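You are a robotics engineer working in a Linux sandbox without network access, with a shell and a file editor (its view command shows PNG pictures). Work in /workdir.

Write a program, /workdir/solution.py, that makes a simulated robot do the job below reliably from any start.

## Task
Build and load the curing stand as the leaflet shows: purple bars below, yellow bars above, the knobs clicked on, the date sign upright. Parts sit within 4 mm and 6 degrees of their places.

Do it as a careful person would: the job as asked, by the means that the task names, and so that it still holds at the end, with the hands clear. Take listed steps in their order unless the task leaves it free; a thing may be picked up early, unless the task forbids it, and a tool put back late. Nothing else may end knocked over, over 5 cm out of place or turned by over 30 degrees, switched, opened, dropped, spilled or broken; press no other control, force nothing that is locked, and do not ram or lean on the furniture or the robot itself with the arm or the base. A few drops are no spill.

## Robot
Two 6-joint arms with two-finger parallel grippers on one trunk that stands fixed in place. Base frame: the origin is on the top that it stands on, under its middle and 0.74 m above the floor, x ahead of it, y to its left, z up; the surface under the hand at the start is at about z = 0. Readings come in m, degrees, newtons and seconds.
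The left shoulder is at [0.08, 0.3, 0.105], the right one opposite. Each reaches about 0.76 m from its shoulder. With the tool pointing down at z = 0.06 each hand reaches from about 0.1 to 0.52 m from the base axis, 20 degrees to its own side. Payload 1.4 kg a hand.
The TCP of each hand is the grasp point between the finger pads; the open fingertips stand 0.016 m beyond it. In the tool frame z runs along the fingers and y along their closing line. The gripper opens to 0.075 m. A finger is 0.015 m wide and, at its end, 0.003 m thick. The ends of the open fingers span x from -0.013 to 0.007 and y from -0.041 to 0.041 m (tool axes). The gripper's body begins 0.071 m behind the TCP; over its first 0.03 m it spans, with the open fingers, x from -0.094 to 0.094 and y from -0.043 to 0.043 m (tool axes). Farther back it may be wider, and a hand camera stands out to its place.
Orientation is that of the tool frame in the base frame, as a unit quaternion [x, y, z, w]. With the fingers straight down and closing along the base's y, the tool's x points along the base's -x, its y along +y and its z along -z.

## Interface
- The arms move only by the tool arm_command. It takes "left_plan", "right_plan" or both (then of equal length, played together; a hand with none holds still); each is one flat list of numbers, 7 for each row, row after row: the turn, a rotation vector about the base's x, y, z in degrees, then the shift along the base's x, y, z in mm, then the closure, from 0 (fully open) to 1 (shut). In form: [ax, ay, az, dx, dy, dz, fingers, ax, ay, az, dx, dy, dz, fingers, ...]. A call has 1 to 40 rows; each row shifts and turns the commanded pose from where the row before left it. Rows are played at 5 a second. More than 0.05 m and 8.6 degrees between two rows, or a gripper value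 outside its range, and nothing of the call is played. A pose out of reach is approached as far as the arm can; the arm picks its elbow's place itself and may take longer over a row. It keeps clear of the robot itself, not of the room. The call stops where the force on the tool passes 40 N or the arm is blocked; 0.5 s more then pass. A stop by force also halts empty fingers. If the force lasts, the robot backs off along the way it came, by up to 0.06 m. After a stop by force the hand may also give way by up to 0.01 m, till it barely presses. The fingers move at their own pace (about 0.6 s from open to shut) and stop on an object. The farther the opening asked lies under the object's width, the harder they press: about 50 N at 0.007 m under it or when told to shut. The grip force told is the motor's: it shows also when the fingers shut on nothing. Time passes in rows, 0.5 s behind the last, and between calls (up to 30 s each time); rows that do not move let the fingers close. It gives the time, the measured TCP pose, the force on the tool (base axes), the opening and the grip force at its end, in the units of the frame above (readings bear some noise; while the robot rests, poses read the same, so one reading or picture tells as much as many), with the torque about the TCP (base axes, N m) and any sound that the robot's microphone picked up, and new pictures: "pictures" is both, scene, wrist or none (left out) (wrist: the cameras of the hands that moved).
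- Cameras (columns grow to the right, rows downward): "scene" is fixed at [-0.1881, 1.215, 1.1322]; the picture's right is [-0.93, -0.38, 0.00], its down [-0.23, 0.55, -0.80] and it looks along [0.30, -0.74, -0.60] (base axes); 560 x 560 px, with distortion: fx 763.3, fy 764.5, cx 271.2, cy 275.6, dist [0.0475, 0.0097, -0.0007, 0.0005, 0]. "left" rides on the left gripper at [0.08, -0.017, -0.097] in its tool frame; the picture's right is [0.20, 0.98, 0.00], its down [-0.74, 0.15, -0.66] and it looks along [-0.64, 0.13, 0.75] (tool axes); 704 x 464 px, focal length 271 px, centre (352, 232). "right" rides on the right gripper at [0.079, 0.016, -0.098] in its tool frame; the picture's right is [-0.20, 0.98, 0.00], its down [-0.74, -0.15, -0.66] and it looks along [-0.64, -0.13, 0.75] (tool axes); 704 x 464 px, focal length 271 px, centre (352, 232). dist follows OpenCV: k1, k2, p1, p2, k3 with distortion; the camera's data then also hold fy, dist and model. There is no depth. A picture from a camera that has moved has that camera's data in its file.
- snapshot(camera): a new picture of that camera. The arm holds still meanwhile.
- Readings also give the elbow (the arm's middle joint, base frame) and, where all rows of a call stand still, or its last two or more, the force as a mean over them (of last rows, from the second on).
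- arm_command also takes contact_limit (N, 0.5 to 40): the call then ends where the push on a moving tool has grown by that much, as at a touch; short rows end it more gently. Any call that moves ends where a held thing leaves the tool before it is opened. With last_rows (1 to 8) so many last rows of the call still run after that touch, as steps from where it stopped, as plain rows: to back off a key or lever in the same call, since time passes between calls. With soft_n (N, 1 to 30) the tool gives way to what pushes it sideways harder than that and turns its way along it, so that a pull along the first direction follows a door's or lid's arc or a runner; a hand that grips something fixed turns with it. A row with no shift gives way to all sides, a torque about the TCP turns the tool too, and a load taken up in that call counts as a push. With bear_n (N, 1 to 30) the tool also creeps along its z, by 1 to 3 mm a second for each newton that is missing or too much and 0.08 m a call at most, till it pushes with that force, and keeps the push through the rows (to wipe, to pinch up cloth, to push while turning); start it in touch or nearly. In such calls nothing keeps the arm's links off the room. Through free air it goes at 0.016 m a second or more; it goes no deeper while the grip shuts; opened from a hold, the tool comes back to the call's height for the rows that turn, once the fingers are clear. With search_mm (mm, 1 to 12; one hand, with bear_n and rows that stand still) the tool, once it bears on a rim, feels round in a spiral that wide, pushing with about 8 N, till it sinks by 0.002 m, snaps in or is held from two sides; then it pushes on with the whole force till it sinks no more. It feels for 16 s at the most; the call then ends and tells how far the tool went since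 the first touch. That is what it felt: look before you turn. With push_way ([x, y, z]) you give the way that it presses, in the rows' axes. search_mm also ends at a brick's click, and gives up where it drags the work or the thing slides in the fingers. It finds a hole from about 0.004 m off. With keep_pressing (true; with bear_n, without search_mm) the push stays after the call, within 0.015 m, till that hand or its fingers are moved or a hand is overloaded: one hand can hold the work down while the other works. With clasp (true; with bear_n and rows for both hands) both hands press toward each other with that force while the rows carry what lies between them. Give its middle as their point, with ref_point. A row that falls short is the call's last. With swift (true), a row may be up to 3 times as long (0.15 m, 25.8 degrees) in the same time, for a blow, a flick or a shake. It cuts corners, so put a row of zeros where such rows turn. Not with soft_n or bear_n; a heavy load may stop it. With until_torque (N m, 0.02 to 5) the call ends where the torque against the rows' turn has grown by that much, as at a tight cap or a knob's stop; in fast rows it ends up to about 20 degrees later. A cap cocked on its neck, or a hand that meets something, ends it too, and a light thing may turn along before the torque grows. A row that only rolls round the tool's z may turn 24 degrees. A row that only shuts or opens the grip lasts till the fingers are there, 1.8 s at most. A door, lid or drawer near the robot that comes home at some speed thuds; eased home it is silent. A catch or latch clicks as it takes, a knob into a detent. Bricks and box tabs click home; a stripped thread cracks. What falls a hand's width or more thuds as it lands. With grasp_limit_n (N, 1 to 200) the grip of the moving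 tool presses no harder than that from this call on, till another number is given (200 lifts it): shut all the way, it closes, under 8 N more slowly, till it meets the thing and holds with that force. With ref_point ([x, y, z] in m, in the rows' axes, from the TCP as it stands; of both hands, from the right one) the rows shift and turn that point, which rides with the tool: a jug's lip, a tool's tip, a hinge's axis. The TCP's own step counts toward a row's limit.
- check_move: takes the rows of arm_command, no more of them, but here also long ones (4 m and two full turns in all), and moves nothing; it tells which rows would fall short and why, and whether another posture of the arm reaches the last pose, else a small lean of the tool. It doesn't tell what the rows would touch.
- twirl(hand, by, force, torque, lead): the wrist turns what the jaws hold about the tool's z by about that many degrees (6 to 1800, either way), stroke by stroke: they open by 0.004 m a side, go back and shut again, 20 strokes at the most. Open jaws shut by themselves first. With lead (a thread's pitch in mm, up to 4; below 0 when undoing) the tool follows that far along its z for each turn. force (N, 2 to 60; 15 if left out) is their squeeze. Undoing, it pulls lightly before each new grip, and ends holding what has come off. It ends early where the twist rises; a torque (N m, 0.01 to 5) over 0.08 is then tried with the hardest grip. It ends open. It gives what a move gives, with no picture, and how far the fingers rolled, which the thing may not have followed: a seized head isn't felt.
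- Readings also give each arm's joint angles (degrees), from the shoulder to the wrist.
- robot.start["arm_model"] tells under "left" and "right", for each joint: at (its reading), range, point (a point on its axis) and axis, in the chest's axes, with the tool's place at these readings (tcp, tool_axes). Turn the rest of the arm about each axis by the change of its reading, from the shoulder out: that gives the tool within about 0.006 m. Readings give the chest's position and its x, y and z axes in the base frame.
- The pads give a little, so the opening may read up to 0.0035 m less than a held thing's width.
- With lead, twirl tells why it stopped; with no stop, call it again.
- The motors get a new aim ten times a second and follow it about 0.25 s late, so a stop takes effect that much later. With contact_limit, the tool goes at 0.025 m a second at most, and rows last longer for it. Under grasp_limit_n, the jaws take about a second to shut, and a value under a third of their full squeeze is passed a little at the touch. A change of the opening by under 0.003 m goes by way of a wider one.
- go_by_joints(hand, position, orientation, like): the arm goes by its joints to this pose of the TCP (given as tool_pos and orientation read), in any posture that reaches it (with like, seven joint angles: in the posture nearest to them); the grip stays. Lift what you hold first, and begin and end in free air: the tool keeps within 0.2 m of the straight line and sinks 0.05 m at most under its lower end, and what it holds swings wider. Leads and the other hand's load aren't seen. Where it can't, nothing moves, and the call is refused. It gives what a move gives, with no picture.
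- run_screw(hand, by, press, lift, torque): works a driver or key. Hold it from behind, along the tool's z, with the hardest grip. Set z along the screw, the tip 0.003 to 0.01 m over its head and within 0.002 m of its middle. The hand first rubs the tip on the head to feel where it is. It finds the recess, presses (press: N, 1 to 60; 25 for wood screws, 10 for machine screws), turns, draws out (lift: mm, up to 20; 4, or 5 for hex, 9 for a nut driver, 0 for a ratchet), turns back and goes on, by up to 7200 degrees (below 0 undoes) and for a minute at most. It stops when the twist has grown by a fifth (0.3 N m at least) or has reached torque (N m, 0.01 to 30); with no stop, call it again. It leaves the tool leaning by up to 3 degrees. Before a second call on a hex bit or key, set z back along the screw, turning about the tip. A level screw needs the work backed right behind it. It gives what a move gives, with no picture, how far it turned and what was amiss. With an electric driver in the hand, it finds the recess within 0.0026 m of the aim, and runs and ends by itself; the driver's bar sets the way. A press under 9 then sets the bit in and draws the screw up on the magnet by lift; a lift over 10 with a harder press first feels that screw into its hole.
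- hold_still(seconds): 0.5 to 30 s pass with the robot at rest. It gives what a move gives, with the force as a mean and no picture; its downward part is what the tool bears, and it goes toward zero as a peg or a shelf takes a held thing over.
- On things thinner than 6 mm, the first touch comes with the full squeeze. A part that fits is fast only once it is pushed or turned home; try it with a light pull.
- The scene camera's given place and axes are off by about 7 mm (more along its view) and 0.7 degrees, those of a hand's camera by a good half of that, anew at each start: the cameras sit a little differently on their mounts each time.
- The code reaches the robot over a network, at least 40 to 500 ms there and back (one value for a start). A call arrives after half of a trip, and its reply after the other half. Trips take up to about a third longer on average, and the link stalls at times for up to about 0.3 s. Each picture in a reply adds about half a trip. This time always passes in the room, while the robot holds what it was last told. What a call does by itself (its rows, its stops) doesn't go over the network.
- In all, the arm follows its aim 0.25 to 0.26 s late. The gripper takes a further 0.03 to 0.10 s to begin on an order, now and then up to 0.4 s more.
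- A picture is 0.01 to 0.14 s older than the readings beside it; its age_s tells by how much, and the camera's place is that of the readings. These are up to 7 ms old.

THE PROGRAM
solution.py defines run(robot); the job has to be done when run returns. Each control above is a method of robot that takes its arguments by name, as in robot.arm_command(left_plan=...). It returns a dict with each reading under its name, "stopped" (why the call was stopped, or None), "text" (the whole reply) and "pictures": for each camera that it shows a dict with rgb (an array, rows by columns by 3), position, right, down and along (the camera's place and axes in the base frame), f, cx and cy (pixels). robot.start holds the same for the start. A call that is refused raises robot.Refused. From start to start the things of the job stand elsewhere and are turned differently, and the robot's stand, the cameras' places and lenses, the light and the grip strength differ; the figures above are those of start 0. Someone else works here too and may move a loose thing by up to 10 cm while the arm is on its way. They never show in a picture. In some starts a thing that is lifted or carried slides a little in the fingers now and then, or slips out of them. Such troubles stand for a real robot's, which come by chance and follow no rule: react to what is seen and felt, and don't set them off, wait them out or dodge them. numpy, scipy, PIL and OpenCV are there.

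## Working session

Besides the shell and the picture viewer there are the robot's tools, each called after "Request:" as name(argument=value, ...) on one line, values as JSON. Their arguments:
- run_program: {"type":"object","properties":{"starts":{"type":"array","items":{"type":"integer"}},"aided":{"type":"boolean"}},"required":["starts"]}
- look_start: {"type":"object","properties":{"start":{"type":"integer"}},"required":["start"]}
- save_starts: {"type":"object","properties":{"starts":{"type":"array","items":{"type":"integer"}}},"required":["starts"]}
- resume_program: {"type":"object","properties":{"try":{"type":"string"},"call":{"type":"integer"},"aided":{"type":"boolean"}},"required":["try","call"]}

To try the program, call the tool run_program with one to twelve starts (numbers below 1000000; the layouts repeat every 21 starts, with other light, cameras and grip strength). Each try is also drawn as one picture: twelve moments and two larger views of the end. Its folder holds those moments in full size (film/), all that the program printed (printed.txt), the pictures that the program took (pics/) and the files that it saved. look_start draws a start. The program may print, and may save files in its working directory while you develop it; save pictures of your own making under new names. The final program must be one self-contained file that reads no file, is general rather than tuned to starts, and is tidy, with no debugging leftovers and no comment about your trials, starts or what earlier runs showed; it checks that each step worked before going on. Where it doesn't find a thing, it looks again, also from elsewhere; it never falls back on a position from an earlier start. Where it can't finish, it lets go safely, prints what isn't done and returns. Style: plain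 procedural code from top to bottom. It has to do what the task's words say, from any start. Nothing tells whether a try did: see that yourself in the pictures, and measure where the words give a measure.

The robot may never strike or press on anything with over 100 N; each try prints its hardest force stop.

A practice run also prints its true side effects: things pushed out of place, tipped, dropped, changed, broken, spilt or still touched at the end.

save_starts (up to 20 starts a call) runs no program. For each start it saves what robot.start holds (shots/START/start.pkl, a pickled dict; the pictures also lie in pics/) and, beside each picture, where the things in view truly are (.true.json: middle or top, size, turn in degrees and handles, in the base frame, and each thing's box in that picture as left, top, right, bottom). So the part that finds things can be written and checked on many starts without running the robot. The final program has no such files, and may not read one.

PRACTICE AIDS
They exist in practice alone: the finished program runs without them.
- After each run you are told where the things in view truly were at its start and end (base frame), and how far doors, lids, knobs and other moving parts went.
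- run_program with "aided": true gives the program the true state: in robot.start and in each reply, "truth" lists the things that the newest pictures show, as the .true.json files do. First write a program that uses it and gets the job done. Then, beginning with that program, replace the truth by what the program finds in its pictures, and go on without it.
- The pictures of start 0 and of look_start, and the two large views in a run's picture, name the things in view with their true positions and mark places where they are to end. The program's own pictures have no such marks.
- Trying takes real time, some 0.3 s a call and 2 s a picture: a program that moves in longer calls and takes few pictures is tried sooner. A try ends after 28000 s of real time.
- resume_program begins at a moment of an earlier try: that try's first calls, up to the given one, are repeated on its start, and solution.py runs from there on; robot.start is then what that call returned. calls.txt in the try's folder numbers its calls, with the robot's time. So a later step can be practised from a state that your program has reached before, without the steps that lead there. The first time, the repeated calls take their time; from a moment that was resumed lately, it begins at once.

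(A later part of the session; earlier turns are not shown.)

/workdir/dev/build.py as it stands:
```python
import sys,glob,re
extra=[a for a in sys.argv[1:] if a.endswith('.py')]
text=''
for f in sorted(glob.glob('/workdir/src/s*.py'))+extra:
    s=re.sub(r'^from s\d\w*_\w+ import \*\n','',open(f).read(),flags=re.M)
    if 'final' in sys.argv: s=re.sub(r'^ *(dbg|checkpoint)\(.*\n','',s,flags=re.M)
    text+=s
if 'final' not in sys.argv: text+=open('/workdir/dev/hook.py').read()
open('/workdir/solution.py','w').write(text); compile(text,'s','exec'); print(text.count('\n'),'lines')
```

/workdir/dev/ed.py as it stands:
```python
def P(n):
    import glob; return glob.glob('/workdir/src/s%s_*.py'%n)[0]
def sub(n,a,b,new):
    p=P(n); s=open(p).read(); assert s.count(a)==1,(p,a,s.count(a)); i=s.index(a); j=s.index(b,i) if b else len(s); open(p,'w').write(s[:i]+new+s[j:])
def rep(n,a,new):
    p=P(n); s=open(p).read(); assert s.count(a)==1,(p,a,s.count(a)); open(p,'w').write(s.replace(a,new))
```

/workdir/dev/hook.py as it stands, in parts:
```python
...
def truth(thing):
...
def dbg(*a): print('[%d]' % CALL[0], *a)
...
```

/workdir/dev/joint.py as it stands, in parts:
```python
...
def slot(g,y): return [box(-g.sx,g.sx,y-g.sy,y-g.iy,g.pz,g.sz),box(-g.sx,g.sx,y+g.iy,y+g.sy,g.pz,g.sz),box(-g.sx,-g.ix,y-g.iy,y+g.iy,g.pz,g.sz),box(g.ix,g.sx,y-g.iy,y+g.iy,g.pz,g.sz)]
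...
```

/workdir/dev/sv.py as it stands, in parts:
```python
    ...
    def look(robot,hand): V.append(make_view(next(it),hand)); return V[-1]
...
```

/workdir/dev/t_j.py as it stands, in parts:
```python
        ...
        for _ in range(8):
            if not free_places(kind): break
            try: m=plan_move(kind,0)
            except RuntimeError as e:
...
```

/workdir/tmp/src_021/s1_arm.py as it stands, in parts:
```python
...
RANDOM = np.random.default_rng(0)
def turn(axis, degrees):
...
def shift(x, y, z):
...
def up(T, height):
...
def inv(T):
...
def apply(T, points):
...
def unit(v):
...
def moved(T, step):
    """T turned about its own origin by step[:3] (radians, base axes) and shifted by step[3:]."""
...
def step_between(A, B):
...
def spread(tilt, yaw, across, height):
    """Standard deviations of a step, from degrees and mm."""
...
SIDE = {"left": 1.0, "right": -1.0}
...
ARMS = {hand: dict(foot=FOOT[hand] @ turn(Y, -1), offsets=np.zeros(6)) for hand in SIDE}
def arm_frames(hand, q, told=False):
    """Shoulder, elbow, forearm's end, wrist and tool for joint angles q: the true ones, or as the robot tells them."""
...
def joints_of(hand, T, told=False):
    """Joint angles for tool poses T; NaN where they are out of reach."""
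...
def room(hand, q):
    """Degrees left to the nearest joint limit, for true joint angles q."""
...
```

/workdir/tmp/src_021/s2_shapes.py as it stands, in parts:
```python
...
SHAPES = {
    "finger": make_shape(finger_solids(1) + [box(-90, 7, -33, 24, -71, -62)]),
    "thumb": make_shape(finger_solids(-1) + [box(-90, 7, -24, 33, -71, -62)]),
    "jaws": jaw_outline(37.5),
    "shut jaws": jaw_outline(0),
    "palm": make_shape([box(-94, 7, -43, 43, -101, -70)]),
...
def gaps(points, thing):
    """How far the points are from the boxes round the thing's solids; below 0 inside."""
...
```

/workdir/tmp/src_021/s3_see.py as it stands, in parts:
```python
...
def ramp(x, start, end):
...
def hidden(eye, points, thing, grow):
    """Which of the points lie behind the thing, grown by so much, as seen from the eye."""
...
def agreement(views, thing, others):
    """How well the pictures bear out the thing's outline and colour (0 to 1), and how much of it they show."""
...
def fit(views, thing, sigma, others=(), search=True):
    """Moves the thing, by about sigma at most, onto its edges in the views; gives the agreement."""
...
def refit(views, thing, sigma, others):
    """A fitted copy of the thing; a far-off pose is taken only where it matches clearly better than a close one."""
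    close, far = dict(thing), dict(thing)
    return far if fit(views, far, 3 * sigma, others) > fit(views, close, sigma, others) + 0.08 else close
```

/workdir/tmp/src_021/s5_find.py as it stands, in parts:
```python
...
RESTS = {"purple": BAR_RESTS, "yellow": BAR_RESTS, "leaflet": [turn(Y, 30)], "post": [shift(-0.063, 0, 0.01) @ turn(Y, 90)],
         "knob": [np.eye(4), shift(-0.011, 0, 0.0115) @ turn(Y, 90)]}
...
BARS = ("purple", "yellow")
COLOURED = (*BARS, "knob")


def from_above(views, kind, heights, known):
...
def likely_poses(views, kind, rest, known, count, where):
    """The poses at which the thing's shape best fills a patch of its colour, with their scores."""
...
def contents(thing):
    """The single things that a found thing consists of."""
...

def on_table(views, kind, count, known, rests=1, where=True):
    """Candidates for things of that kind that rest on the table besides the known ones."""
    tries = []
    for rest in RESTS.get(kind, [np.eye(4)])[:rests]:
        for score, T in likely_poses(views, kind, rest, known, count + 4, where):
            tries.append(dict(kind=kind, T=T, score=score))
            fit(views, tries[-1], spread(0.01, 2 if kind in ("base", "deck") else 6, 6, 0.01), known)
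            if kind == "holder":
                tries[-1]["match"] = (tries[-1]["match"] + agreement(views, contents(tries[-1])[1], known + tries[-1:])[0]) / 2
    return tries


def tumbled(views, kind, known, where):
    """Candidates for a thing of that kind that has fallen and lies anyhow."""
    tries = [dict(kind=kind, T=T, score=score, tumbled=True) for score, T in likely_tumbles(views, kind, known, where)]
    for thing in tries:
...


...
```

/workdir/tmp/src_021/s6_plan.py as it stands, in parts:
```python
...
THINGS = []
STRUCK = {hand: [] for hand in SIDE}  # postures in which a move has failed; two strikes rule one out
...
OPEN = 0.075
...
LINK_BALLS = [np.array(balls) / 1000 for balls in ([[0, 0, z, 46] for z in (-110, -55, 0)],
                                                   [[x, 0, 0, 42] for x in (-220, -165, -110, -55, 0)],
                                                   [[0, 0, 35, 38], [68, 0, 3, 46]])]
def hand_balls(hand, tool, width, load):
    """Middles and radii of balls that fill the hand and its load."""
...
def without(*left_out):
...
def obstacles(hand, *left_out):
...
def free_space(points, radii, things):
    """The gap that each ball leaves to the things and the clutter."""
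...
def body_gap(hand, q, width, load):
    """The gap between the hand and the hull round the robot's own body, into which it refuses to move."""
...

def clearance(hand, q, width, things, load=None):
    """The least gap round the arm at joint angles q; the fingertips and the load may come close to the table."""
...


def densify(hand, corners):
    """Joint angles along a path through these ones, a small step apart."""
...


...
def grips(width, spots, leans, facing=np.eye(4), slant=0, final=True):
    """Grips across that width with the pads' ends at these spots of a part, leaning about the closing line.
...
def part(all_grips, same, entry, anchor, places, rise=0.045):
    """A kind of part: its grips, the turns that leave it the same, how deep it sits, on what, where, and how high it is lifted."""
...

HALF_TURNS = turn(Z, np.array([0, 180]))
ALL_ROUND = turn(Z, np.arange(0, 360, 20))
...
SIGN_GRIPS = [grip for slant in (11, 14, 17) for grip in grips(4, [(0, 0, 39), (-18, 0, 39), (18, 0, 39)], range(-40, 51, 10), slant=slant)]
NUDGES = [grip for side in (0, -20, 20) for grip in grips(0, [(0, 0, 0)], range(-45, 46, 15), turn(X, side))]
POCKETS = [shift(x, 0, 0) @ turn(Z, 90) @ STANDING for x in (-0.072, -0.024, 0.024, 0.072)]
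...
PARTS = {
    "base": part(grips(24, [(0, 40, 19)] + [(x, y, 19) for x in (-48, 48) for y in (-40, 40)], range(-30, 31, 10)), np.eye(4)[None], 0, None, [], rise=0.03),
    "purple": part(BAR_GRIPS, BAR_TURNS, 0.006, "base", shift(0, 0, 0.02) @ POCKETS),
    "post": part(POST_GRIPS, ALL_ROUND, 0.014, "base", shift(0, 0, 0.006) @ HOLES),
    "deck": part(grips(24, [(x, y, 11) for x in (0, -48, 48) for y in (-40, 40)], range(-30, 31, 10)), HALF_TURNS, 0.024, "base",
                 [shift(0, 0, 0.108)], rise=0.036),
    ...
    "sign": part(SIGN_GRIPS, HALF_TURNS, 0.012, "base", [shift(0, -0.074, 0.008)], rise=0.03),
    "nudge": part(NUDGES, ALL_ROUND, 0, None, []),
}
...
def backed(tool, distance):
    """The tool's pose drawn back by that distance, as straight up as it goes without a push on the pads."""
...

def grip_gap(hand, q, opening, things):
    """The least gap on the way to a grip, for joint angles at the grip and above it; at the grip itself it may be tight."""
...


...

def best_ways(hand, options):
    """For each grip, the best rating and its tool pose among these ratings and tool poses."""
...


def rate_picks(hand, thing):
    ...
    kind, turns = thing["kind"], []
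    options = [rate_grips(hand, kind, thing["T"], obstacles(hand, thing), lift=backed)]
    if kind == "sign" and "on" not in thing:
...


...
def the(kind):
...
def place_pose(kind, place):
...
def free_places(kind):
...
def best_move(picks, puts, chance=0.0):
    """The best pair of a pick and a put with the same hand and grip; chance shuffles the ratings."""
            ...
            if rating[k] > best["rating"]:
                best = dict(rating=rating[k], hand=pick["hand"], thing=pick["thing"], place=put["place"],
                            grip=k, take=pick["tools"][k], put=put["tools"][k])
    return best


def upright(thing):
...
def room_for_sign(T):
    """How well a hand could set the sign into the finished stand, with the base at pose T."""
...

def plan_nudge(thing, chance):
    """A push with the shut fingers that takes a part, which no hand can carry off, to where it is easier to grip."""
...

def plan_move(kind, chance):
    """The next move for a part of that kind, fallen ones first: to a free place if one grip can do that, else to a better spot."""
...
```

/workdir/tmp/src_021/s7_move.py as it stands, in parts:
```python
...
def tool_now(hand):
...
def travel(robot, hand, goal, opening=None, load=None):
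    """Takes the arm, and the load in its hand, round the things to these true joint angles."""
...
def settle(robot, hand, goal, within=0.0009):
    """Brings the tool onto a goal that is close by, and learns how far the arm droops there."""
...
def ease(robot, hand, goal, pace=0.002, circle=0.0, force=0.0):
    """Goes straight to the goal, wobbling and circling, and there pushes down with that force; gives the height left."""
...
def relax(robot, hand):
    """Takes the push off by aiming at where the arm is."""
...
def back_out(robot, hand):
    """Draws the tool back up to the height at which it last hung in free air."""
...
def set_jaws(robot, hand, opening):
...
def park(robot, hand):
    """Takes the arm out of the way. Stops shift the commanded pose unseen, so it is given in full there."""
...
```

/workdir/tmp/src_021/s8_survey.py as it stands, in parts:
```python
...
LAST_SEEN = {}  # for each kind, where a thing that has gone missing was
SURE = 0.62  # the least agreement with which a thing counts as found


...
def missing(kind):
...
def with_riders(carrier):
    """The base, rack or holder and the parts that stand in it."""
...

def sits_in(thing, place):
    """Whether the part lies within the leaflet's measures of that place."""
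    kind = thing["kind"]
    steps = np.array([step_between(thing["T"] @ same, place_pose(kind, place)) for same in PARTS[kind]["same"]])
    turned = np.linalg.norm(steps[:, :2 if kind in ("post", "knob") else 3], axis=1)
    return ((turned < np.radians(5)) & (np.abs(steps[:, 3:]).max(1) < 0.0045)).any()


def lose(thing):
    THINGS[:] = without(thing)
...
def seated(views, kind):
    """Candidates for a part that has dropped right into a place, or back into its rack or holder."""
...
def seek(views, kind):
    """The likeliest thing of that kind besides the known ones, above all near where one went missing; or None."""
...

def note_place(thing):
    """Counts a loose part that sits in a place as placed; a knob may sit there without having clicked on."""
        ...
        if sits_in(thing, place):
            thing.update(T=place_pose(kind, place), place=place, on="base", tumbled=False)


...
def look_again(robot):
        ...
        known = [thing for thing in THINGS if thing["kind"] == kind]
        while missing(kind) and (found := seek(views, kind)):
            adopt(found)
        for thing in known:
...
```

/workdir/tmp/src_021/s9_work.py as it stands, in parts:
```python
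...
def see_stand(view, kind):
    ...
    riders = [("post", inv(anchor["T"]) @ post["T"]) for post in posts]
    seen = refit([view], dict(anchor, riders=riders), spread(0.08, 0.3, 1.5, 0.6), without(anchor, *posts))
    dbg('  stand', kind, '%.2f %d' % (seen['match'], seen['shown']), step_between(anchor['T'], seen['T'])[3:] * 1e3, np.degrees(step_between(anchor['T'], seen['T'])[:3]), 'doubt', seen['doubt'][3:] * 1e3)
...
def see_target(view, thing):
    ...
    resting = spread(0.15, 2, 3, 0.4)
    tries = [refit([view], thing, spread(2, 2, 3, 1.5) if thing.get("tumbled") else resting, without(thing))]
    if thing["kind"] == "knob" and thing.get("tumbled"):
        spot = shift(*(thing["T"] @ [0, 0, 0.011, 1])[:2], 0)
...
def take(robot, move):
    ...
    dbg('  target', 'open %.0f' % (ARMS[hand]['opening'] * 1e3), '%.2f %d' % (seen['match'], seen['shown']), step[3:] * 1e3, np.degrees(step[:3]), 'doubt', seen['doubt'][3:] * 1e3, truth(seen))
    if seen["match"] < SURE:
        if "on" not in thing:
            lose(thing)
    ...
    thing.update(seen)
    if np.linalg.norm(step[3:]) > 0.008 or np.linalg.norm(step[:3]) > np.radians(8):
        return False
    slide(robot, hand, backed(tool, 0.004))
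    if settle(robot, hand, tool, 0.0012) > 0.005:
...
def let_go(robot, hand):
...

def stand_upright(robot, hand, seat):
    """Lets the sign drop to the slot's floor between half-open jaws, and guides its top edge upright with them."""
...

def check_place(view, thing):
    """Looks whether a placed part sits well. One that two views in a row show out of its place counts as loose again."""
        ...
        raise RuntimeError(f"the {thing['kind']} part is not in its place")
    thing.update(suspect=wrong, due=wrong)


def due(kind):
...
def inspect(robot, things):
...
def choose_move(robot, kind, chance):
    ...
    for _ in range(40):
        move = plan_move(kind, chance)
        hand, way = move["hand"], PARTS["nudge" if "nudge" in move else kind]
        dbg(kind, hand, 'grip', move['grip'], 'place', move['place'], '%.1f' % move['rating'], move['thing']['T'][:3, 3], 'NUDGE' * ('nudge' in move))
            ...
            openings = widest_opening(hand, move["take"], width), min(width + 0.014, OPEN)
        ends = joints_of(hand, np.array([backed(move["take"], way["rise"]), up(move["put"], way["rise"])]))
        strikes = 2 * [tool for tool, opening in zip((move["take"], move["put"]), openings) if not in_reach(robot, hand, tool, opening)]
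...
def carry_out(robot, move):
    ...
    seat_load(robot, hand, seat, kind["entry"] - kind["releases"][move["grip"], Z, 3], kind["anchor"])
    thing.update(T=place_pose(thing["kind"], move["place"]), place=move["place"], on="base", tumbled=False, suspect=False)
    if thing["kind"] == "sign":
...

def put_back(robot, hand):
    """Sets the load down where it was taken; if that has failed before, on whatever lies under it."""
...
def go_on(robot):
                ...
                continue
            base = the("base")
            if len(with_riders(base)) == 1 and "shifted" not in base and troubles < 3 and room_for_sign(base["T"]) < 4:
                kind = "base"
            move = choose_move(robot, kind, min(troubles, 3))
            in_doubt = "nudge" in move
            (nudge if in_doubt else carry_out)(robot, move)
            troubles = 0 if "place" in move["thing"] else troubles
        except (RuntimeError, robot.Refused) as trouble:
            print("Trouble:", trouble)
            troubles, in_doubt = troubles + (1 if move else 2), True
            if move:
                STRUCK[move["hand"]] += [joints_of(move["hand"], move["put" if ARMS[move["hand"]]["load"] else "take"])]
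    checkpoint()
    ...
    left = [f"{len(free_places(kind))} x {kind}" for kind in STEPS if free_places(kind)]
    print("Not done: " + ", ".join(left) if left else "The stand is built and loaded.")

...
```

```bash
cd /workdir/dev; export OMP_NUM_THREADS=1 OPENBLAS_NUM_THREADS=1; cat > e22.py <<'E'
from ed import *
# --- finding
sub(5,'def on_table(','def tumbled(','''def on_table(views, kind, count, known, rests=1, where=True):
    """Candidates for things of that kind that rest on the table besides the known ones; more of them while too few match."""
    tries = []
    for rest in RESTS.get(kind, [np.eye(4)])[:rests]:
        for rank, (score, T) in enumerate(likely_poses(views, kind, rest, known, count + (4 if len(tries) else 16), where)):
            if rank >= count + 4 and sum(thing["match"] > SURE for thing in tries) >= count:
                break
            tries.append(dict(kind=kind, T=T, score=score))
            fit(views, tries[-1], spread(0.01, 2 if kind in ("base", "deck") else 6, 6, 0.01), known)
            if kind == "holder":
                tries[-1]["match"] = (tries[-1]["match"] + agreement(views, contents(tries[-1])[1], known + tries[-1:])[0]) / 2
    return tries


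''')
rep(8,'SURE = 0.62  # the least agreement with which a thing counts as found\n','''# Degrees by which a seated part may be turned about its own axes. A bar with one end on the rim is not seated.
PLAY = {"purple": (5, 2.7, 5), "yellow": (5, 2.7, 5), "post": (5, 5, 11), "deck": (2.5, 1.5, 3), "knob": (5, 5, 11), "sign": (9, 5, 5)}
''')
rep(5,'COLOURED = (*BARS, "knob")\n','COLOURED = (*BARS, "knob")\nSURE = 0.62  # the least agreement with which a thing counts as found\n')
sub(8,'def sits_in(','def lose(','''def sits_in(thing, place):
    """Whether the part lies within the leaflet's measures of that place; the sign may still lean in its slot."""
    kind = thing["kind"]
    steps = [step_between(same, inv(place_pose(kind, place)) @ thing["T"]) for same in PARTS[kind]["same"]]
    return (np.abs(steps) < np.r_[np.radians(PLAY[kind]), [0.0045] * 3]).all(1).any()


''')
rep(8,'''(found := seek(views, kind)):
            adopt''','''(found := seek(views, "full rack" if kind == "rack" and missing("post") == 4 else kind)):
            adopt''')
rep(8,'''            thing.update(T=place_pose(kind, place), place=place, on="base", tumbled=False)
''','''            count_placed(thing, place)
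''')
rep(8,'def note_place(thing):','''def count_placed(thing, place):
    """Notes the part as placed. All but a knob, whose click has told enough, are due for a check; the sign may lean."""
    kind = thing["kind"]
    thing.update(T=place_pose(kind, place), place=place, on="base", tumbled=False, suspect=False, due=kind != "knob", leaning=kind == "sign")


def note_place(thing):''')
rep(3,'''    return far if fit(views, far, 3 * sigma, others) > fit(views, close, sigma, others) + 0.08 else close''','''    return far if fit(views, far, 3 * sigma, others) > fit(views, close, sigma, others) + 0.08 else close


def refit_along(views, thing, sigma, others):
    """A fitted copy of a long thing. Its long edges match even after a push along them, so a poor match is checked for that."""
    first = refit(views, thing, sigma, others)
    tries = [dict(thing, T=first["T"] @ shift(x, 0, 0)) for x in np.arange(-0.096, 0.1, 0.008) if first["match"] < 0.8]
    for seen in tries:
        fit(views, seen, sigma * [1, 1, 1, 2, 2, 1], others)
    return max([first] + tries, key=lambda seen: seen["match"] * min(1, seen["shown"] / (0.7 * first["shown"] + 1)) + 0.1 * (seen is first))''')
# --- planning
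sub(6,'def clearance(','def densify(','''def room_gap(hand, q, width, things, load=None):
    """The least gap between the arm at joint angles q and the room; the fingertips and the load may come close to the table."""
    frames = arm_frames(hand, q)
    points, radii = hand_balls(hand, frames[-1], width, load)
    points = np.concatenate([points] + [apply(frame, balls[:, :3]) for frame, balls in zip(frames[1:], LINK_BALLS)], -2)
    radii = np.r_[radii, np.vstack(LINK_BALLS)[:, 3]]
    height = (points[..., Z] - radii) * np.where(radii < 0.0015, 5, 1) - 0.008 * (radii > 0.01)
    return np.minimum(free_space(points, radii, things), height).min(-1)


def clearance(hand, q, width, things, load=None):
    return np.minimum(room_gap(hand, q, width, things, load), body_gap(hand, q, width, load))


''')
sub(6,'def grip_gap(','def best_ways(','''def grip_gaps(hand, q, opening, things):
    """The least gaps to the room and to the robot's body, for joint angles at a grip and above it; the grip itself may be tight."""
    gap = room_gap(hand, q, opening, things)
    return np.minimum(4 * gap[0], gap[1:].min(0)), body_gap(hand, q, opening, None).min(0)


def widest_opening(hand, tool, width):
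    q = joints_of(hand, np.array([backed(tool, distance) for distance in (0, 0.004, 0.016, 0.03)]))
    openings = np.minimum(width + np.array([0.06, 0.045, 0.035, 0.027, 0.02, 0.014]), OPEN)
    return openings[np.argmax([min(*grip_gaps(hand, q, opening, obstacles(hand)), 0.008) for opening in openings])]


def rate_grips(hand, kind, T, things, spare=0.014, pick=False):
    """Ratings and tool poses for the part at pose T, by way of turning it and by grip; below 0 where one cannot be had.

    A pick may come so near the robot's body that only the robot can tell whether it gets there.
    """
    tools = T @ PARTS[kind]["same"][:, None] @ PARTS[kind]["grips"]
    q = joints_of(hand, np.array([(backed if pick else up)(tools, share * PARTS[kind]["rise"]) for share in (0, 0.1, 0.5, 1)]))
    slack, cameras = room(hand, q).min(0), up(tools, 0.02) @ ARMS[hand]["mount"]
    strikes = (np.abs(q[0, ..., None, :] - np.reshape(STRUCK[hand], (-1, 6))).max(-1) < 5).sum(-1)
    ok = (slack > 2) & (tools[..., Z, Z] < -0.3) & (np.abs(tools[..., Z, Y]) < 0.75) & (cameras[..., Z, Z] < 0.25) & (strikes < 2)
    rating = np.full(slack.shape, -1.0)
    if ok.any():
        grip = np.nonzero(ok)[1]
        gap, own = grip_gaps(hand, q[:, ok], np.minimum(PARTS[kind]["widths"][grip] + spare, OPEN), things)
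        strain = ramp(q[0, ok, 2], 65, 35) + ramp(q[0, ok, 0], 65, 90) + np.abs(q[0, ok, 4] - 90) / 90 + PARTS[kind]["costs"][grip]
        strain += (0.5 * (1 + tools[..., Z, Z]) + tools[..., Z, Y] ** 2 + ramp(cameras[..., Z, Z], -0.15, 0.25) + 0.7 * strikes)[ok]
        mouth = up(T, PARTS[kind]["entry"] + 0.004).reshape(-1, 4, 4)[0, :3, 3]
        blind = np.any([hidden(mouth, cameras[ok, :3, 3], thing, 0.002) for thing in things], axis=0)
        worth = 5 + 2 * ramp(gap, 0.002, 0.012) + ramp(slack[ok], 3, 12) - 4.5 * ramp(own, 0.014, -0.005) - strain - 0.7 * blind
        rating[ok] = np.where((gap > 0.003) & (own > (-0.005 if pick else 0.003)), np.maximum(worth, 0.1), -1)
    return rating, tools


''')
rep(6,'obstacles(hand, thing), lift=backed)]','obstacles(hand, thing), pick=True)]')
rep(6,'''NUDGES = [''','''GUIDES = [grip for slant in (13, 16, 19, 22) for grip in
          grips(18, [(x, 0, 0) for x in (0, -18, 18)], range(-40, 51, 10), turn(X, slant) @ shift(0, 0, 0.002))]
NUDGES = [''')
rep(6,'''    "nudge": part(NUDGES''','''    "guide": part(GUIDES, np.array([turn(Z, 0), turn(Z, 180)]), 0, None, [], rise=0.03),
    "nudge": part(NUDGES''')
rep(6,'np.array([turn(Z, 0), turn(Z, 180)])','HALF_TURNS')
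rep(6,'''                best = dict(rating=rating[k], hand=pick["hand"], thing=pick["thing"], place=put["place"],
''','''                best = dict(rating=rating[k], hand=pick["hand"], thing=pick["thing"], way=pick["thing"]["kind"], place=put["place"],
''')
sub(6,'def plan_nudge(','def plan_move(','''def ease_of_taking(thing, way, length):
    """How well a hand could take the part after a push that way, which also turns it and lets it stray a little."""
    aside, ratings = np.cross([0, 0, 1], way), []
    for stray, yaw in ((0, 0), (-0.15, -12), (-0.15, 12), (0.15, -12), (0.15, 12)):
        T = moved(thing["T"], np.r_[0, 0, np.radians(yaw), length * (way + stray * aside)])
        ratings.append(max(0, *(rate_grips(hand, thing["kind"], T, obstacles(hand, thing), pick=True)[0].max() for hand in SIDE)))
    return np.mean(ratings) + 20 * min(gaps(thing["T"][:3, 3] + length * way, dict(kind="body", T=np.eye(4))), 0.1)


def plan_nudge(thing, chance):
    """A push with the shut fingers that takes a part, which no hand can carry off, to where it is easier to grip."""
    T, moves = thing["T"], [dict(rating=0)]
    points = apply(T, SHAPES[thing["kind"]]["points"])
    level = unit(T[:3, np.abs(T[Z, :3]).argmin()] * [1, 1, 0])
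    for way in turn(Z, np.arange(0, 360, 45))[:, :3, :3] @ level if points[:, Z].min() < 0.005 else ():
        line = np.r_[points[:, :2].mean(0), 0.014] - np.outer(np.arange(0, 0.08, 0.001), way)
        start = shift(*line[np.argmax(gaps(line, thing) > 0.009)])
        befores = [rate_grips(hand, "nudge", start, obstacles(hand), 0, pick=True) for hand in SIDE]
        for length in (0.03, 0.06, 0.09):
            if max(before.max() for before, _ in befores) < 0 or free_space(points + length * way, 0, without(thing)).min() < 0.003:
                break
            gain = ease_of_taking(thing, way, length)
            for hand, (before, takes) in zip(SIDE, befores):
                after, puts = rate_grips(hand, "nudge", shift(*(length + 0.008) * way) @ start, obstacles(hand, thing), 0, pick=True)
                before[after < 0] = -1
                rating = (before > 0) * (np.minimum(before, after) + 2 * gain + 3 - 30 * length + RANDOM.uniform(0, chance, before.shape))
                k = np.unravel_index(rating.argmax(), rating.shape)
                moves.append(dict(rating=rating[k], hand=hand, thing=thing, way="nudge", place=None, grip=k[1], take=takes[k], put=puts[k]))
    return max(moves, key=lambda move: move["rating"])


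def rate_guides(hand):
    """Ratings and tool poses in which half-open jaws hold the sign's top edge over the middle of its slot."""
    return rate_grips(hand, "guide", up(the("sign")["T"], 0.042), obstacles(hand, the("sign")), 0)


def plan_guide(chance):
    ways = [dict(best_ways(hand, [rate_guides(hand)]), thing=the("sign"), place=0) for hand in SIDE]
    if (move := best_move(ways, ways, chance))["rating"] == 0:
        raise RuntimeError("no hand gets to the sign")
    return dict(move, way="guide")


''')
# --- work
rep(9,'seen = refit([view], dict(anchor, riders=riders)','seen = refit_along([view], dict(anchor, riders=riders)')
rep(9,'''    tries = [refit([view], thing, spread(2, 2, 3, 1.5) if thing.get("tumbled") else resting, without(thing))]
''','''    sigma = spread(2, 2, 3, 1.5) if thing.get("tumbled") else resting
    tries = [(refit if thing["kind"] in ("knob", "post") else refit_along)([view], thing, sigma, without(thing))]
''')
rep(9,'''    if seen["match"] < SURE:
        if "on" not in thing:''','''    far = np.linalg.norm(step[3:]) > 0.008 or np.linalg.norm(step[:3]) > np.radians(8)
    if seen["match"] < SURE or (far and "on" in thing):
        if "on" not in thing:''')
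rep(9,'''    if np.linalg.norm(step[3:]) > 0.008 or np.linalg.norm(step[:3]) > np.radians(8):
        return False''','''    if far:
        return False''')
sub(9,'def stand_upright(','def check_place(','''def leave_upright(robot, hand, guide):
    """Takes the jaws off the sign's top edge, and looks whether it stays upright."""
    sign = the("sign")
    set_jaws(robot, hand, 0.018)
    ease(robot, hand, up(guide, 0.025))
    seen = refit([look(robot, hand)], sign, spread(3, 0.5, 0.5, 0.7), without(sign))
    dbg('  upright', '%.2f %d' % (seen['match'], seen['shown']), (inv(sign['T']) @ seen['T'])[:3, 3] * 1e3, np.degrees(step_between(np.eye(4), inv(sign['T']) @ seen['T'])[:3]), truth(seen))
    sign["leaning"] = abs(seen["T"][Z, Y]) > np.sin(np.radians(3.5))


def stand_upright(robot, hand):
    """Lets the sign drop to the slot's floor between half-open jaws, and guides its top edge upright with them."""
    rating, tools = rate_guides(hand)
    steps = np.array([step_between(tool_now(hand), tool) for tool in tools.reshape(-1, 4, 4)])
    guide = tools.reshape(-1, 4, 4)[np.argmax(rating.ravel() - 20 * (np.abs(steps) > spread(7, 7, 14, 14)).any(1))]
    dbg('  guide', step_between(tool_now(hand), guide)[3:] * 1e3, np.degrees(step_between(tool_now(hand), guide)[:3]))
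    relax(robot, hand)
    set_jaws(robot, hand, 0.0075)
    ease(robot, hand, guide, 0.001)
    leave_upright(robot, hand, guide)


def straighten(robot, move):
    """Brings the jaws down round the top edge of the leaning sign, and shuts them until it is upright."""
    hand, sign = move["hand"], move["thing"]
    sign["guided"] = sign.get("guided", 0) + 1
    guide = inv(sign["T"]) @ move["put"]
    travel(robot, hand, joints_of(hand, up(move["put"], PARTS["guide"]["rise"])), 0.018)
    see_stand(look(robot, hand), "base")
    guide = sign["T"] @ guide
    ease(robot, hand, guide)
    settle(robot, hand, guide, 0.0012)
    set_jaws(robot, hand, 0.0075)
    leave_upright(robot, hand, guide)
    back_out(robot, hand)


''')
rep(9,'''    thing.update(suspect=wrong, due=wrong)
''','''    thing["leaning"] |= thing["kind"] == "sign" and seen["match"] > match + 0.08 and abs(seen["T"][Z, Y]) > np.sin(np.radians(5))
    thing.update(suspect=wrong, due=wrong or (thing["leaning"] and thing.get("guided", 0) < 6))
''')
sub(9,'''        move = plan_move(kind, chance)
''','''        ends = joints_of''','''        move = plan_guide(chance) if kind == "guide" else plan_move(kind, chance)
        hand, way = move["hand"], PARTS[move["way"]]
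        dbg(kind, hand, 'grip', move['grip'], 'place', move['place'], '%.1f' % move['rating'], move['thing']['T'][:3, 3], move['way'])
        park(robot, "left" if hand == "right" else "right")
        width, load = way["widths"][move["grip"]], None
        openings = width, width
        if move["way"] in SHAPES:
            load = dict(kind=kind, grip=inv(way["grips"][move["grip"]]))
            openings = widest_opening(hand, move["take"], width), min(width + 0.014, OPEN)
''')
sub(9,'''    thing.update(T=place_pose(thing["kind"], move["place"])''','def put_back','''    count_placed(thing, move["place"])
    if thing["kind"] == "sign":
        stand_upright(robot, hand)
    let_go(robot, hand)
    if thing["due"]:
        check_place(look(robot, hand), thing)
        thing["due"] |= thing["kind"] in (*BARS, "sign")  # their height does not show from above


''')
sub(9,'''            if not free_places(kind):
                inspect''','''            troubles = 0 if''','''            base = the("base")
            if len(with_riders(base)) == 1 and "shifted" not in base and troubles < 3 and room_for_sign(base["T"]) < 4:
                kind = "base"
            elif any(thing["leaning"] and thing.get("guided", 0) < 6 for thing in due(kind)):
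                kind = "guide"
            elif not free_places(kind):
                inspect(robot, due(kind))
                continue
            move = choose_move(robot, kind, 1 if kind == "guide" else min(troubles, 3))
            in_doubt = move["way"] == "nudge"
            {"nudge": nudge, "guide": straighten}.get(move["way"], carry_out)(robot, move)
''')
rep(9,'''    print("Not done: "''','''    left += ["the sign upright" for thing in THINGS if "place" in thing and thing["leaning"]]
    print("Not done: "''')
E
python e22.py; python build.py; python lint.py; cat t_j.py
```

```text
1995 lines
unused globals ['_os']
long lines [(685, 144), (949, 157), (1334, 141), (1372, 141), (1477, 141), (1961, 155), (1981, 233), (1984, 156), (1986, 208), (1987, 157)]
from scenes import *
import time,sys
MOUNT=shift(0.08,0,-0.097)
for n in (SURV+[6,7,9,10]+list(range(12,20)))[int(sys.argv[1])::2]:
    set_scene(n); t0=time.time(); msg=[]
    for h in SIDE: ARMS[h].setdefault('mount',MOUNT)
    for kind in STEPS:
        sc=[]
        for _ in range(8):
            if not free_places(kind): break
            try: m=plan_move(kind,0)
            except RuntimeError as e:
                loose=[t for t in THINGS if t['kind']==kind and 'place' not in t]; p=free_places(kind)[0]
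                if loose: sc.append('X%s'%loose[0]['T'][:2,3]); loose[0].update(T=place_pose(kind,p),place=p)
                else: THINGS.append(dict(kind=kind,T=place_pose(kind,p),place=p))
                continue
            if m['place'] is None: sc.append('relay%s%.0f'%(m['thing']['T'][:2,3],m['rating'])); m['thing']['T']=m['put']@inv(PARTS[kind]['grips'][m['grip']])
            else:
                if m['rating']<11 or kind in('sign','deck'): sc.append('%s%d:%.1f'%(m['hand'][0],m['grip'],m['rating']))
                m['thing'].update(T=place_pose(kind,m['place']),place=m['place'])
        if sc: msg.append(kind+' '+' '.join(sc))
    print(n,the('base')['T'][:2,3],'%.0fs'%(time.time()-t0),'; '.join(msg),flush=True)
```

```bash
cd /workdir/dev; python build.py; python lint.py; wc -l ../src/*; ls; cat t_j.py; cat tmp_a.py
```

```text
1995 lines
unused globals ['_os']
long lines [(685, 144), (949, 157), (1334, 141), (1372, 141), (1477, 141), (1961, 155), (1981, 233), (1984, 156), (1986, 208), (1987, 157)]
   161 ../src/s1_arm.py
   112 ../src/s2_shapes.py
   239 ../src/s3_see.py
   121 ../src/s4_cal.py
   153 ../src/s5_find.py
   393 ../src/s6_plan.py
   166 ../src/s7_move.py
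   202 ../src/s8_survey.py
   408 ../src/s9_work.py
  1955 total
armfit.py
build.py
c.py
col.py
data.py
e.py
e1.py
e19.py
e20.py
e21.py
e22.py
ed.py
fing.py
fric.py
geo.py
hook.py
joint.py
k.py
kh.py
kh2.py
kin.py
kn.py
kn2.py
kt.py
kv.py
la.py
ld.py
lg.py
lint.py
m_self.py
m_self2.py
m_sign.py
mont.py
pf.py
pj.py
plan_survey.py
ref.py
resume.txt
rough.py
sc.py
sc2.py
sc3.py
sc4.py
sc5.py
sc6.py
sc7.py
scenes.py
sfm.py
sl.py
summ.py
sv.py
t1.py
t_a.py
t_b.py
t_b2.py
t_b3.py
t_b4.py
t_c.py
t_cal.py
t_cal2.py
t_cal3.py
t_cal4.py
t_d.py
t_e.py
t_f.py
t_g.py
t_h.py
t_h2.py
t_i.py
t_j.py
t_k.py
t_l.py
t_load.py
t_load2.py
t_m.py
t_mount.py
t_n.py
t_o.py
t_ov.py
t_pairs.py
t_r.py
t_r2.py
t_s.py
t_sg.py
t_small.py
t_w.py
t_x.py
t_y.py
t_z.py
tmp_a.py
tmp_b.py
top.py
u1.py
u2.py
u3.py
u4.py
u5.py
u6.py
u7.py
u8.py
v1.py
v10.py
v2.py
v3.py
v4.py
v5.py
v6.py
v7.py
v8.py
v9.py
w1.py
x1.py
x2.py
x3.py
x4.py
x5.py
from scenes import *
import time,sys
MOUNT=shift(0.08,0,-0.097)
for n in (SURV+[6,7,9,10]+list(range(12,20)))[int(sys.argv[1])::2]:
    set_scene(n); t0=time.time(); msg=[]
    for h in SIDE: ARMS[h].setdefault('mount',MOUNT)
    for kind in STEPS:
        sc=[]
        for _ in range(8):
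            if not free_places(kind): break
            try: m=plan_move(kind,0)
            except RuntimeError as e:
                loose=[t for t in THINGS if t['kind']==kind and 'place' not in t]; p=free_places(kind)[0]
                if loose: sc.append('X%s'%loose[0]['T'][:2,3]); loose[0].update(T=place_pose(kind,p),place=p)
                else: THINGS.append(dict(kind=kind,T=place_pose(kind,p),place=p))
                continue
            if m['place'] is None: sc.append('relay%s%.0f'%(m['thing']['T'][:2,3],m['rating'])); m['thing']['T']=m['put']@inv(PARTS[kind]['grips'][m['grip']])
            else:
                if m['rating']<11 or kind in('sign','deck'): sc.append('%s%d:%.1f'%(m['hand'][0],m['grip'],m['rating']))
                m['thing'].update(T=place_pose(kind,m['place']),place=m['place'])
        if sc: msg.append(kind+' '+' '.join(sc))
    print(n,the('base')['T'][:2,3],'%.0fs'%(time.time()-t0),'; '.join(msg),flush=True)
from lg import *
import s6_plan as S, time
from s8_survey import *
def load_cp(run,n):
    a,t,c,cal,lit,st,ls=pickle.load(open('/workdir/runs/%s/cp%03d.pk'%(run,n),'rb'))
    ARMS.update(a); THINGS[:]=t; CLUTTER[:]=c; LITTER[:]=lit; STRUCK.update(st); LAST_SEEN.clear(); LAST_SEEN.update(ls)
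if __name__=='__main__':
    load_cp('018_start82',470)
    m=plan_move('sign',0); h=m['hand']; print(m['grip'])
    load=dict(kind='sign',grip=inv(PARTS['sign']['grips'][m['grip']]))
    ends=joints_of(h,np.array([backed(m['take'],.03),up(m['put'],.03)])); print(ends)
    ob=obstacles(h,m['thing'])
    for z in (0,.01,.02,.03,.05,.07,.09,.12,.15):
        q=joints_of(h,up(m['put'],z)); print(z,q.round(),'%.1f body %.1f'%(clearance(h,q,.003,ob,load)*1e3,body_gap(h,q,.003,load)*1e3))
    for i in range(4):
        t=time.time(); p=find_path(h,*ends,.003,ob,load); print(None if p is None else (len(p),clearance(h,p,.003,ob,load).min()),time.time()-t)
```

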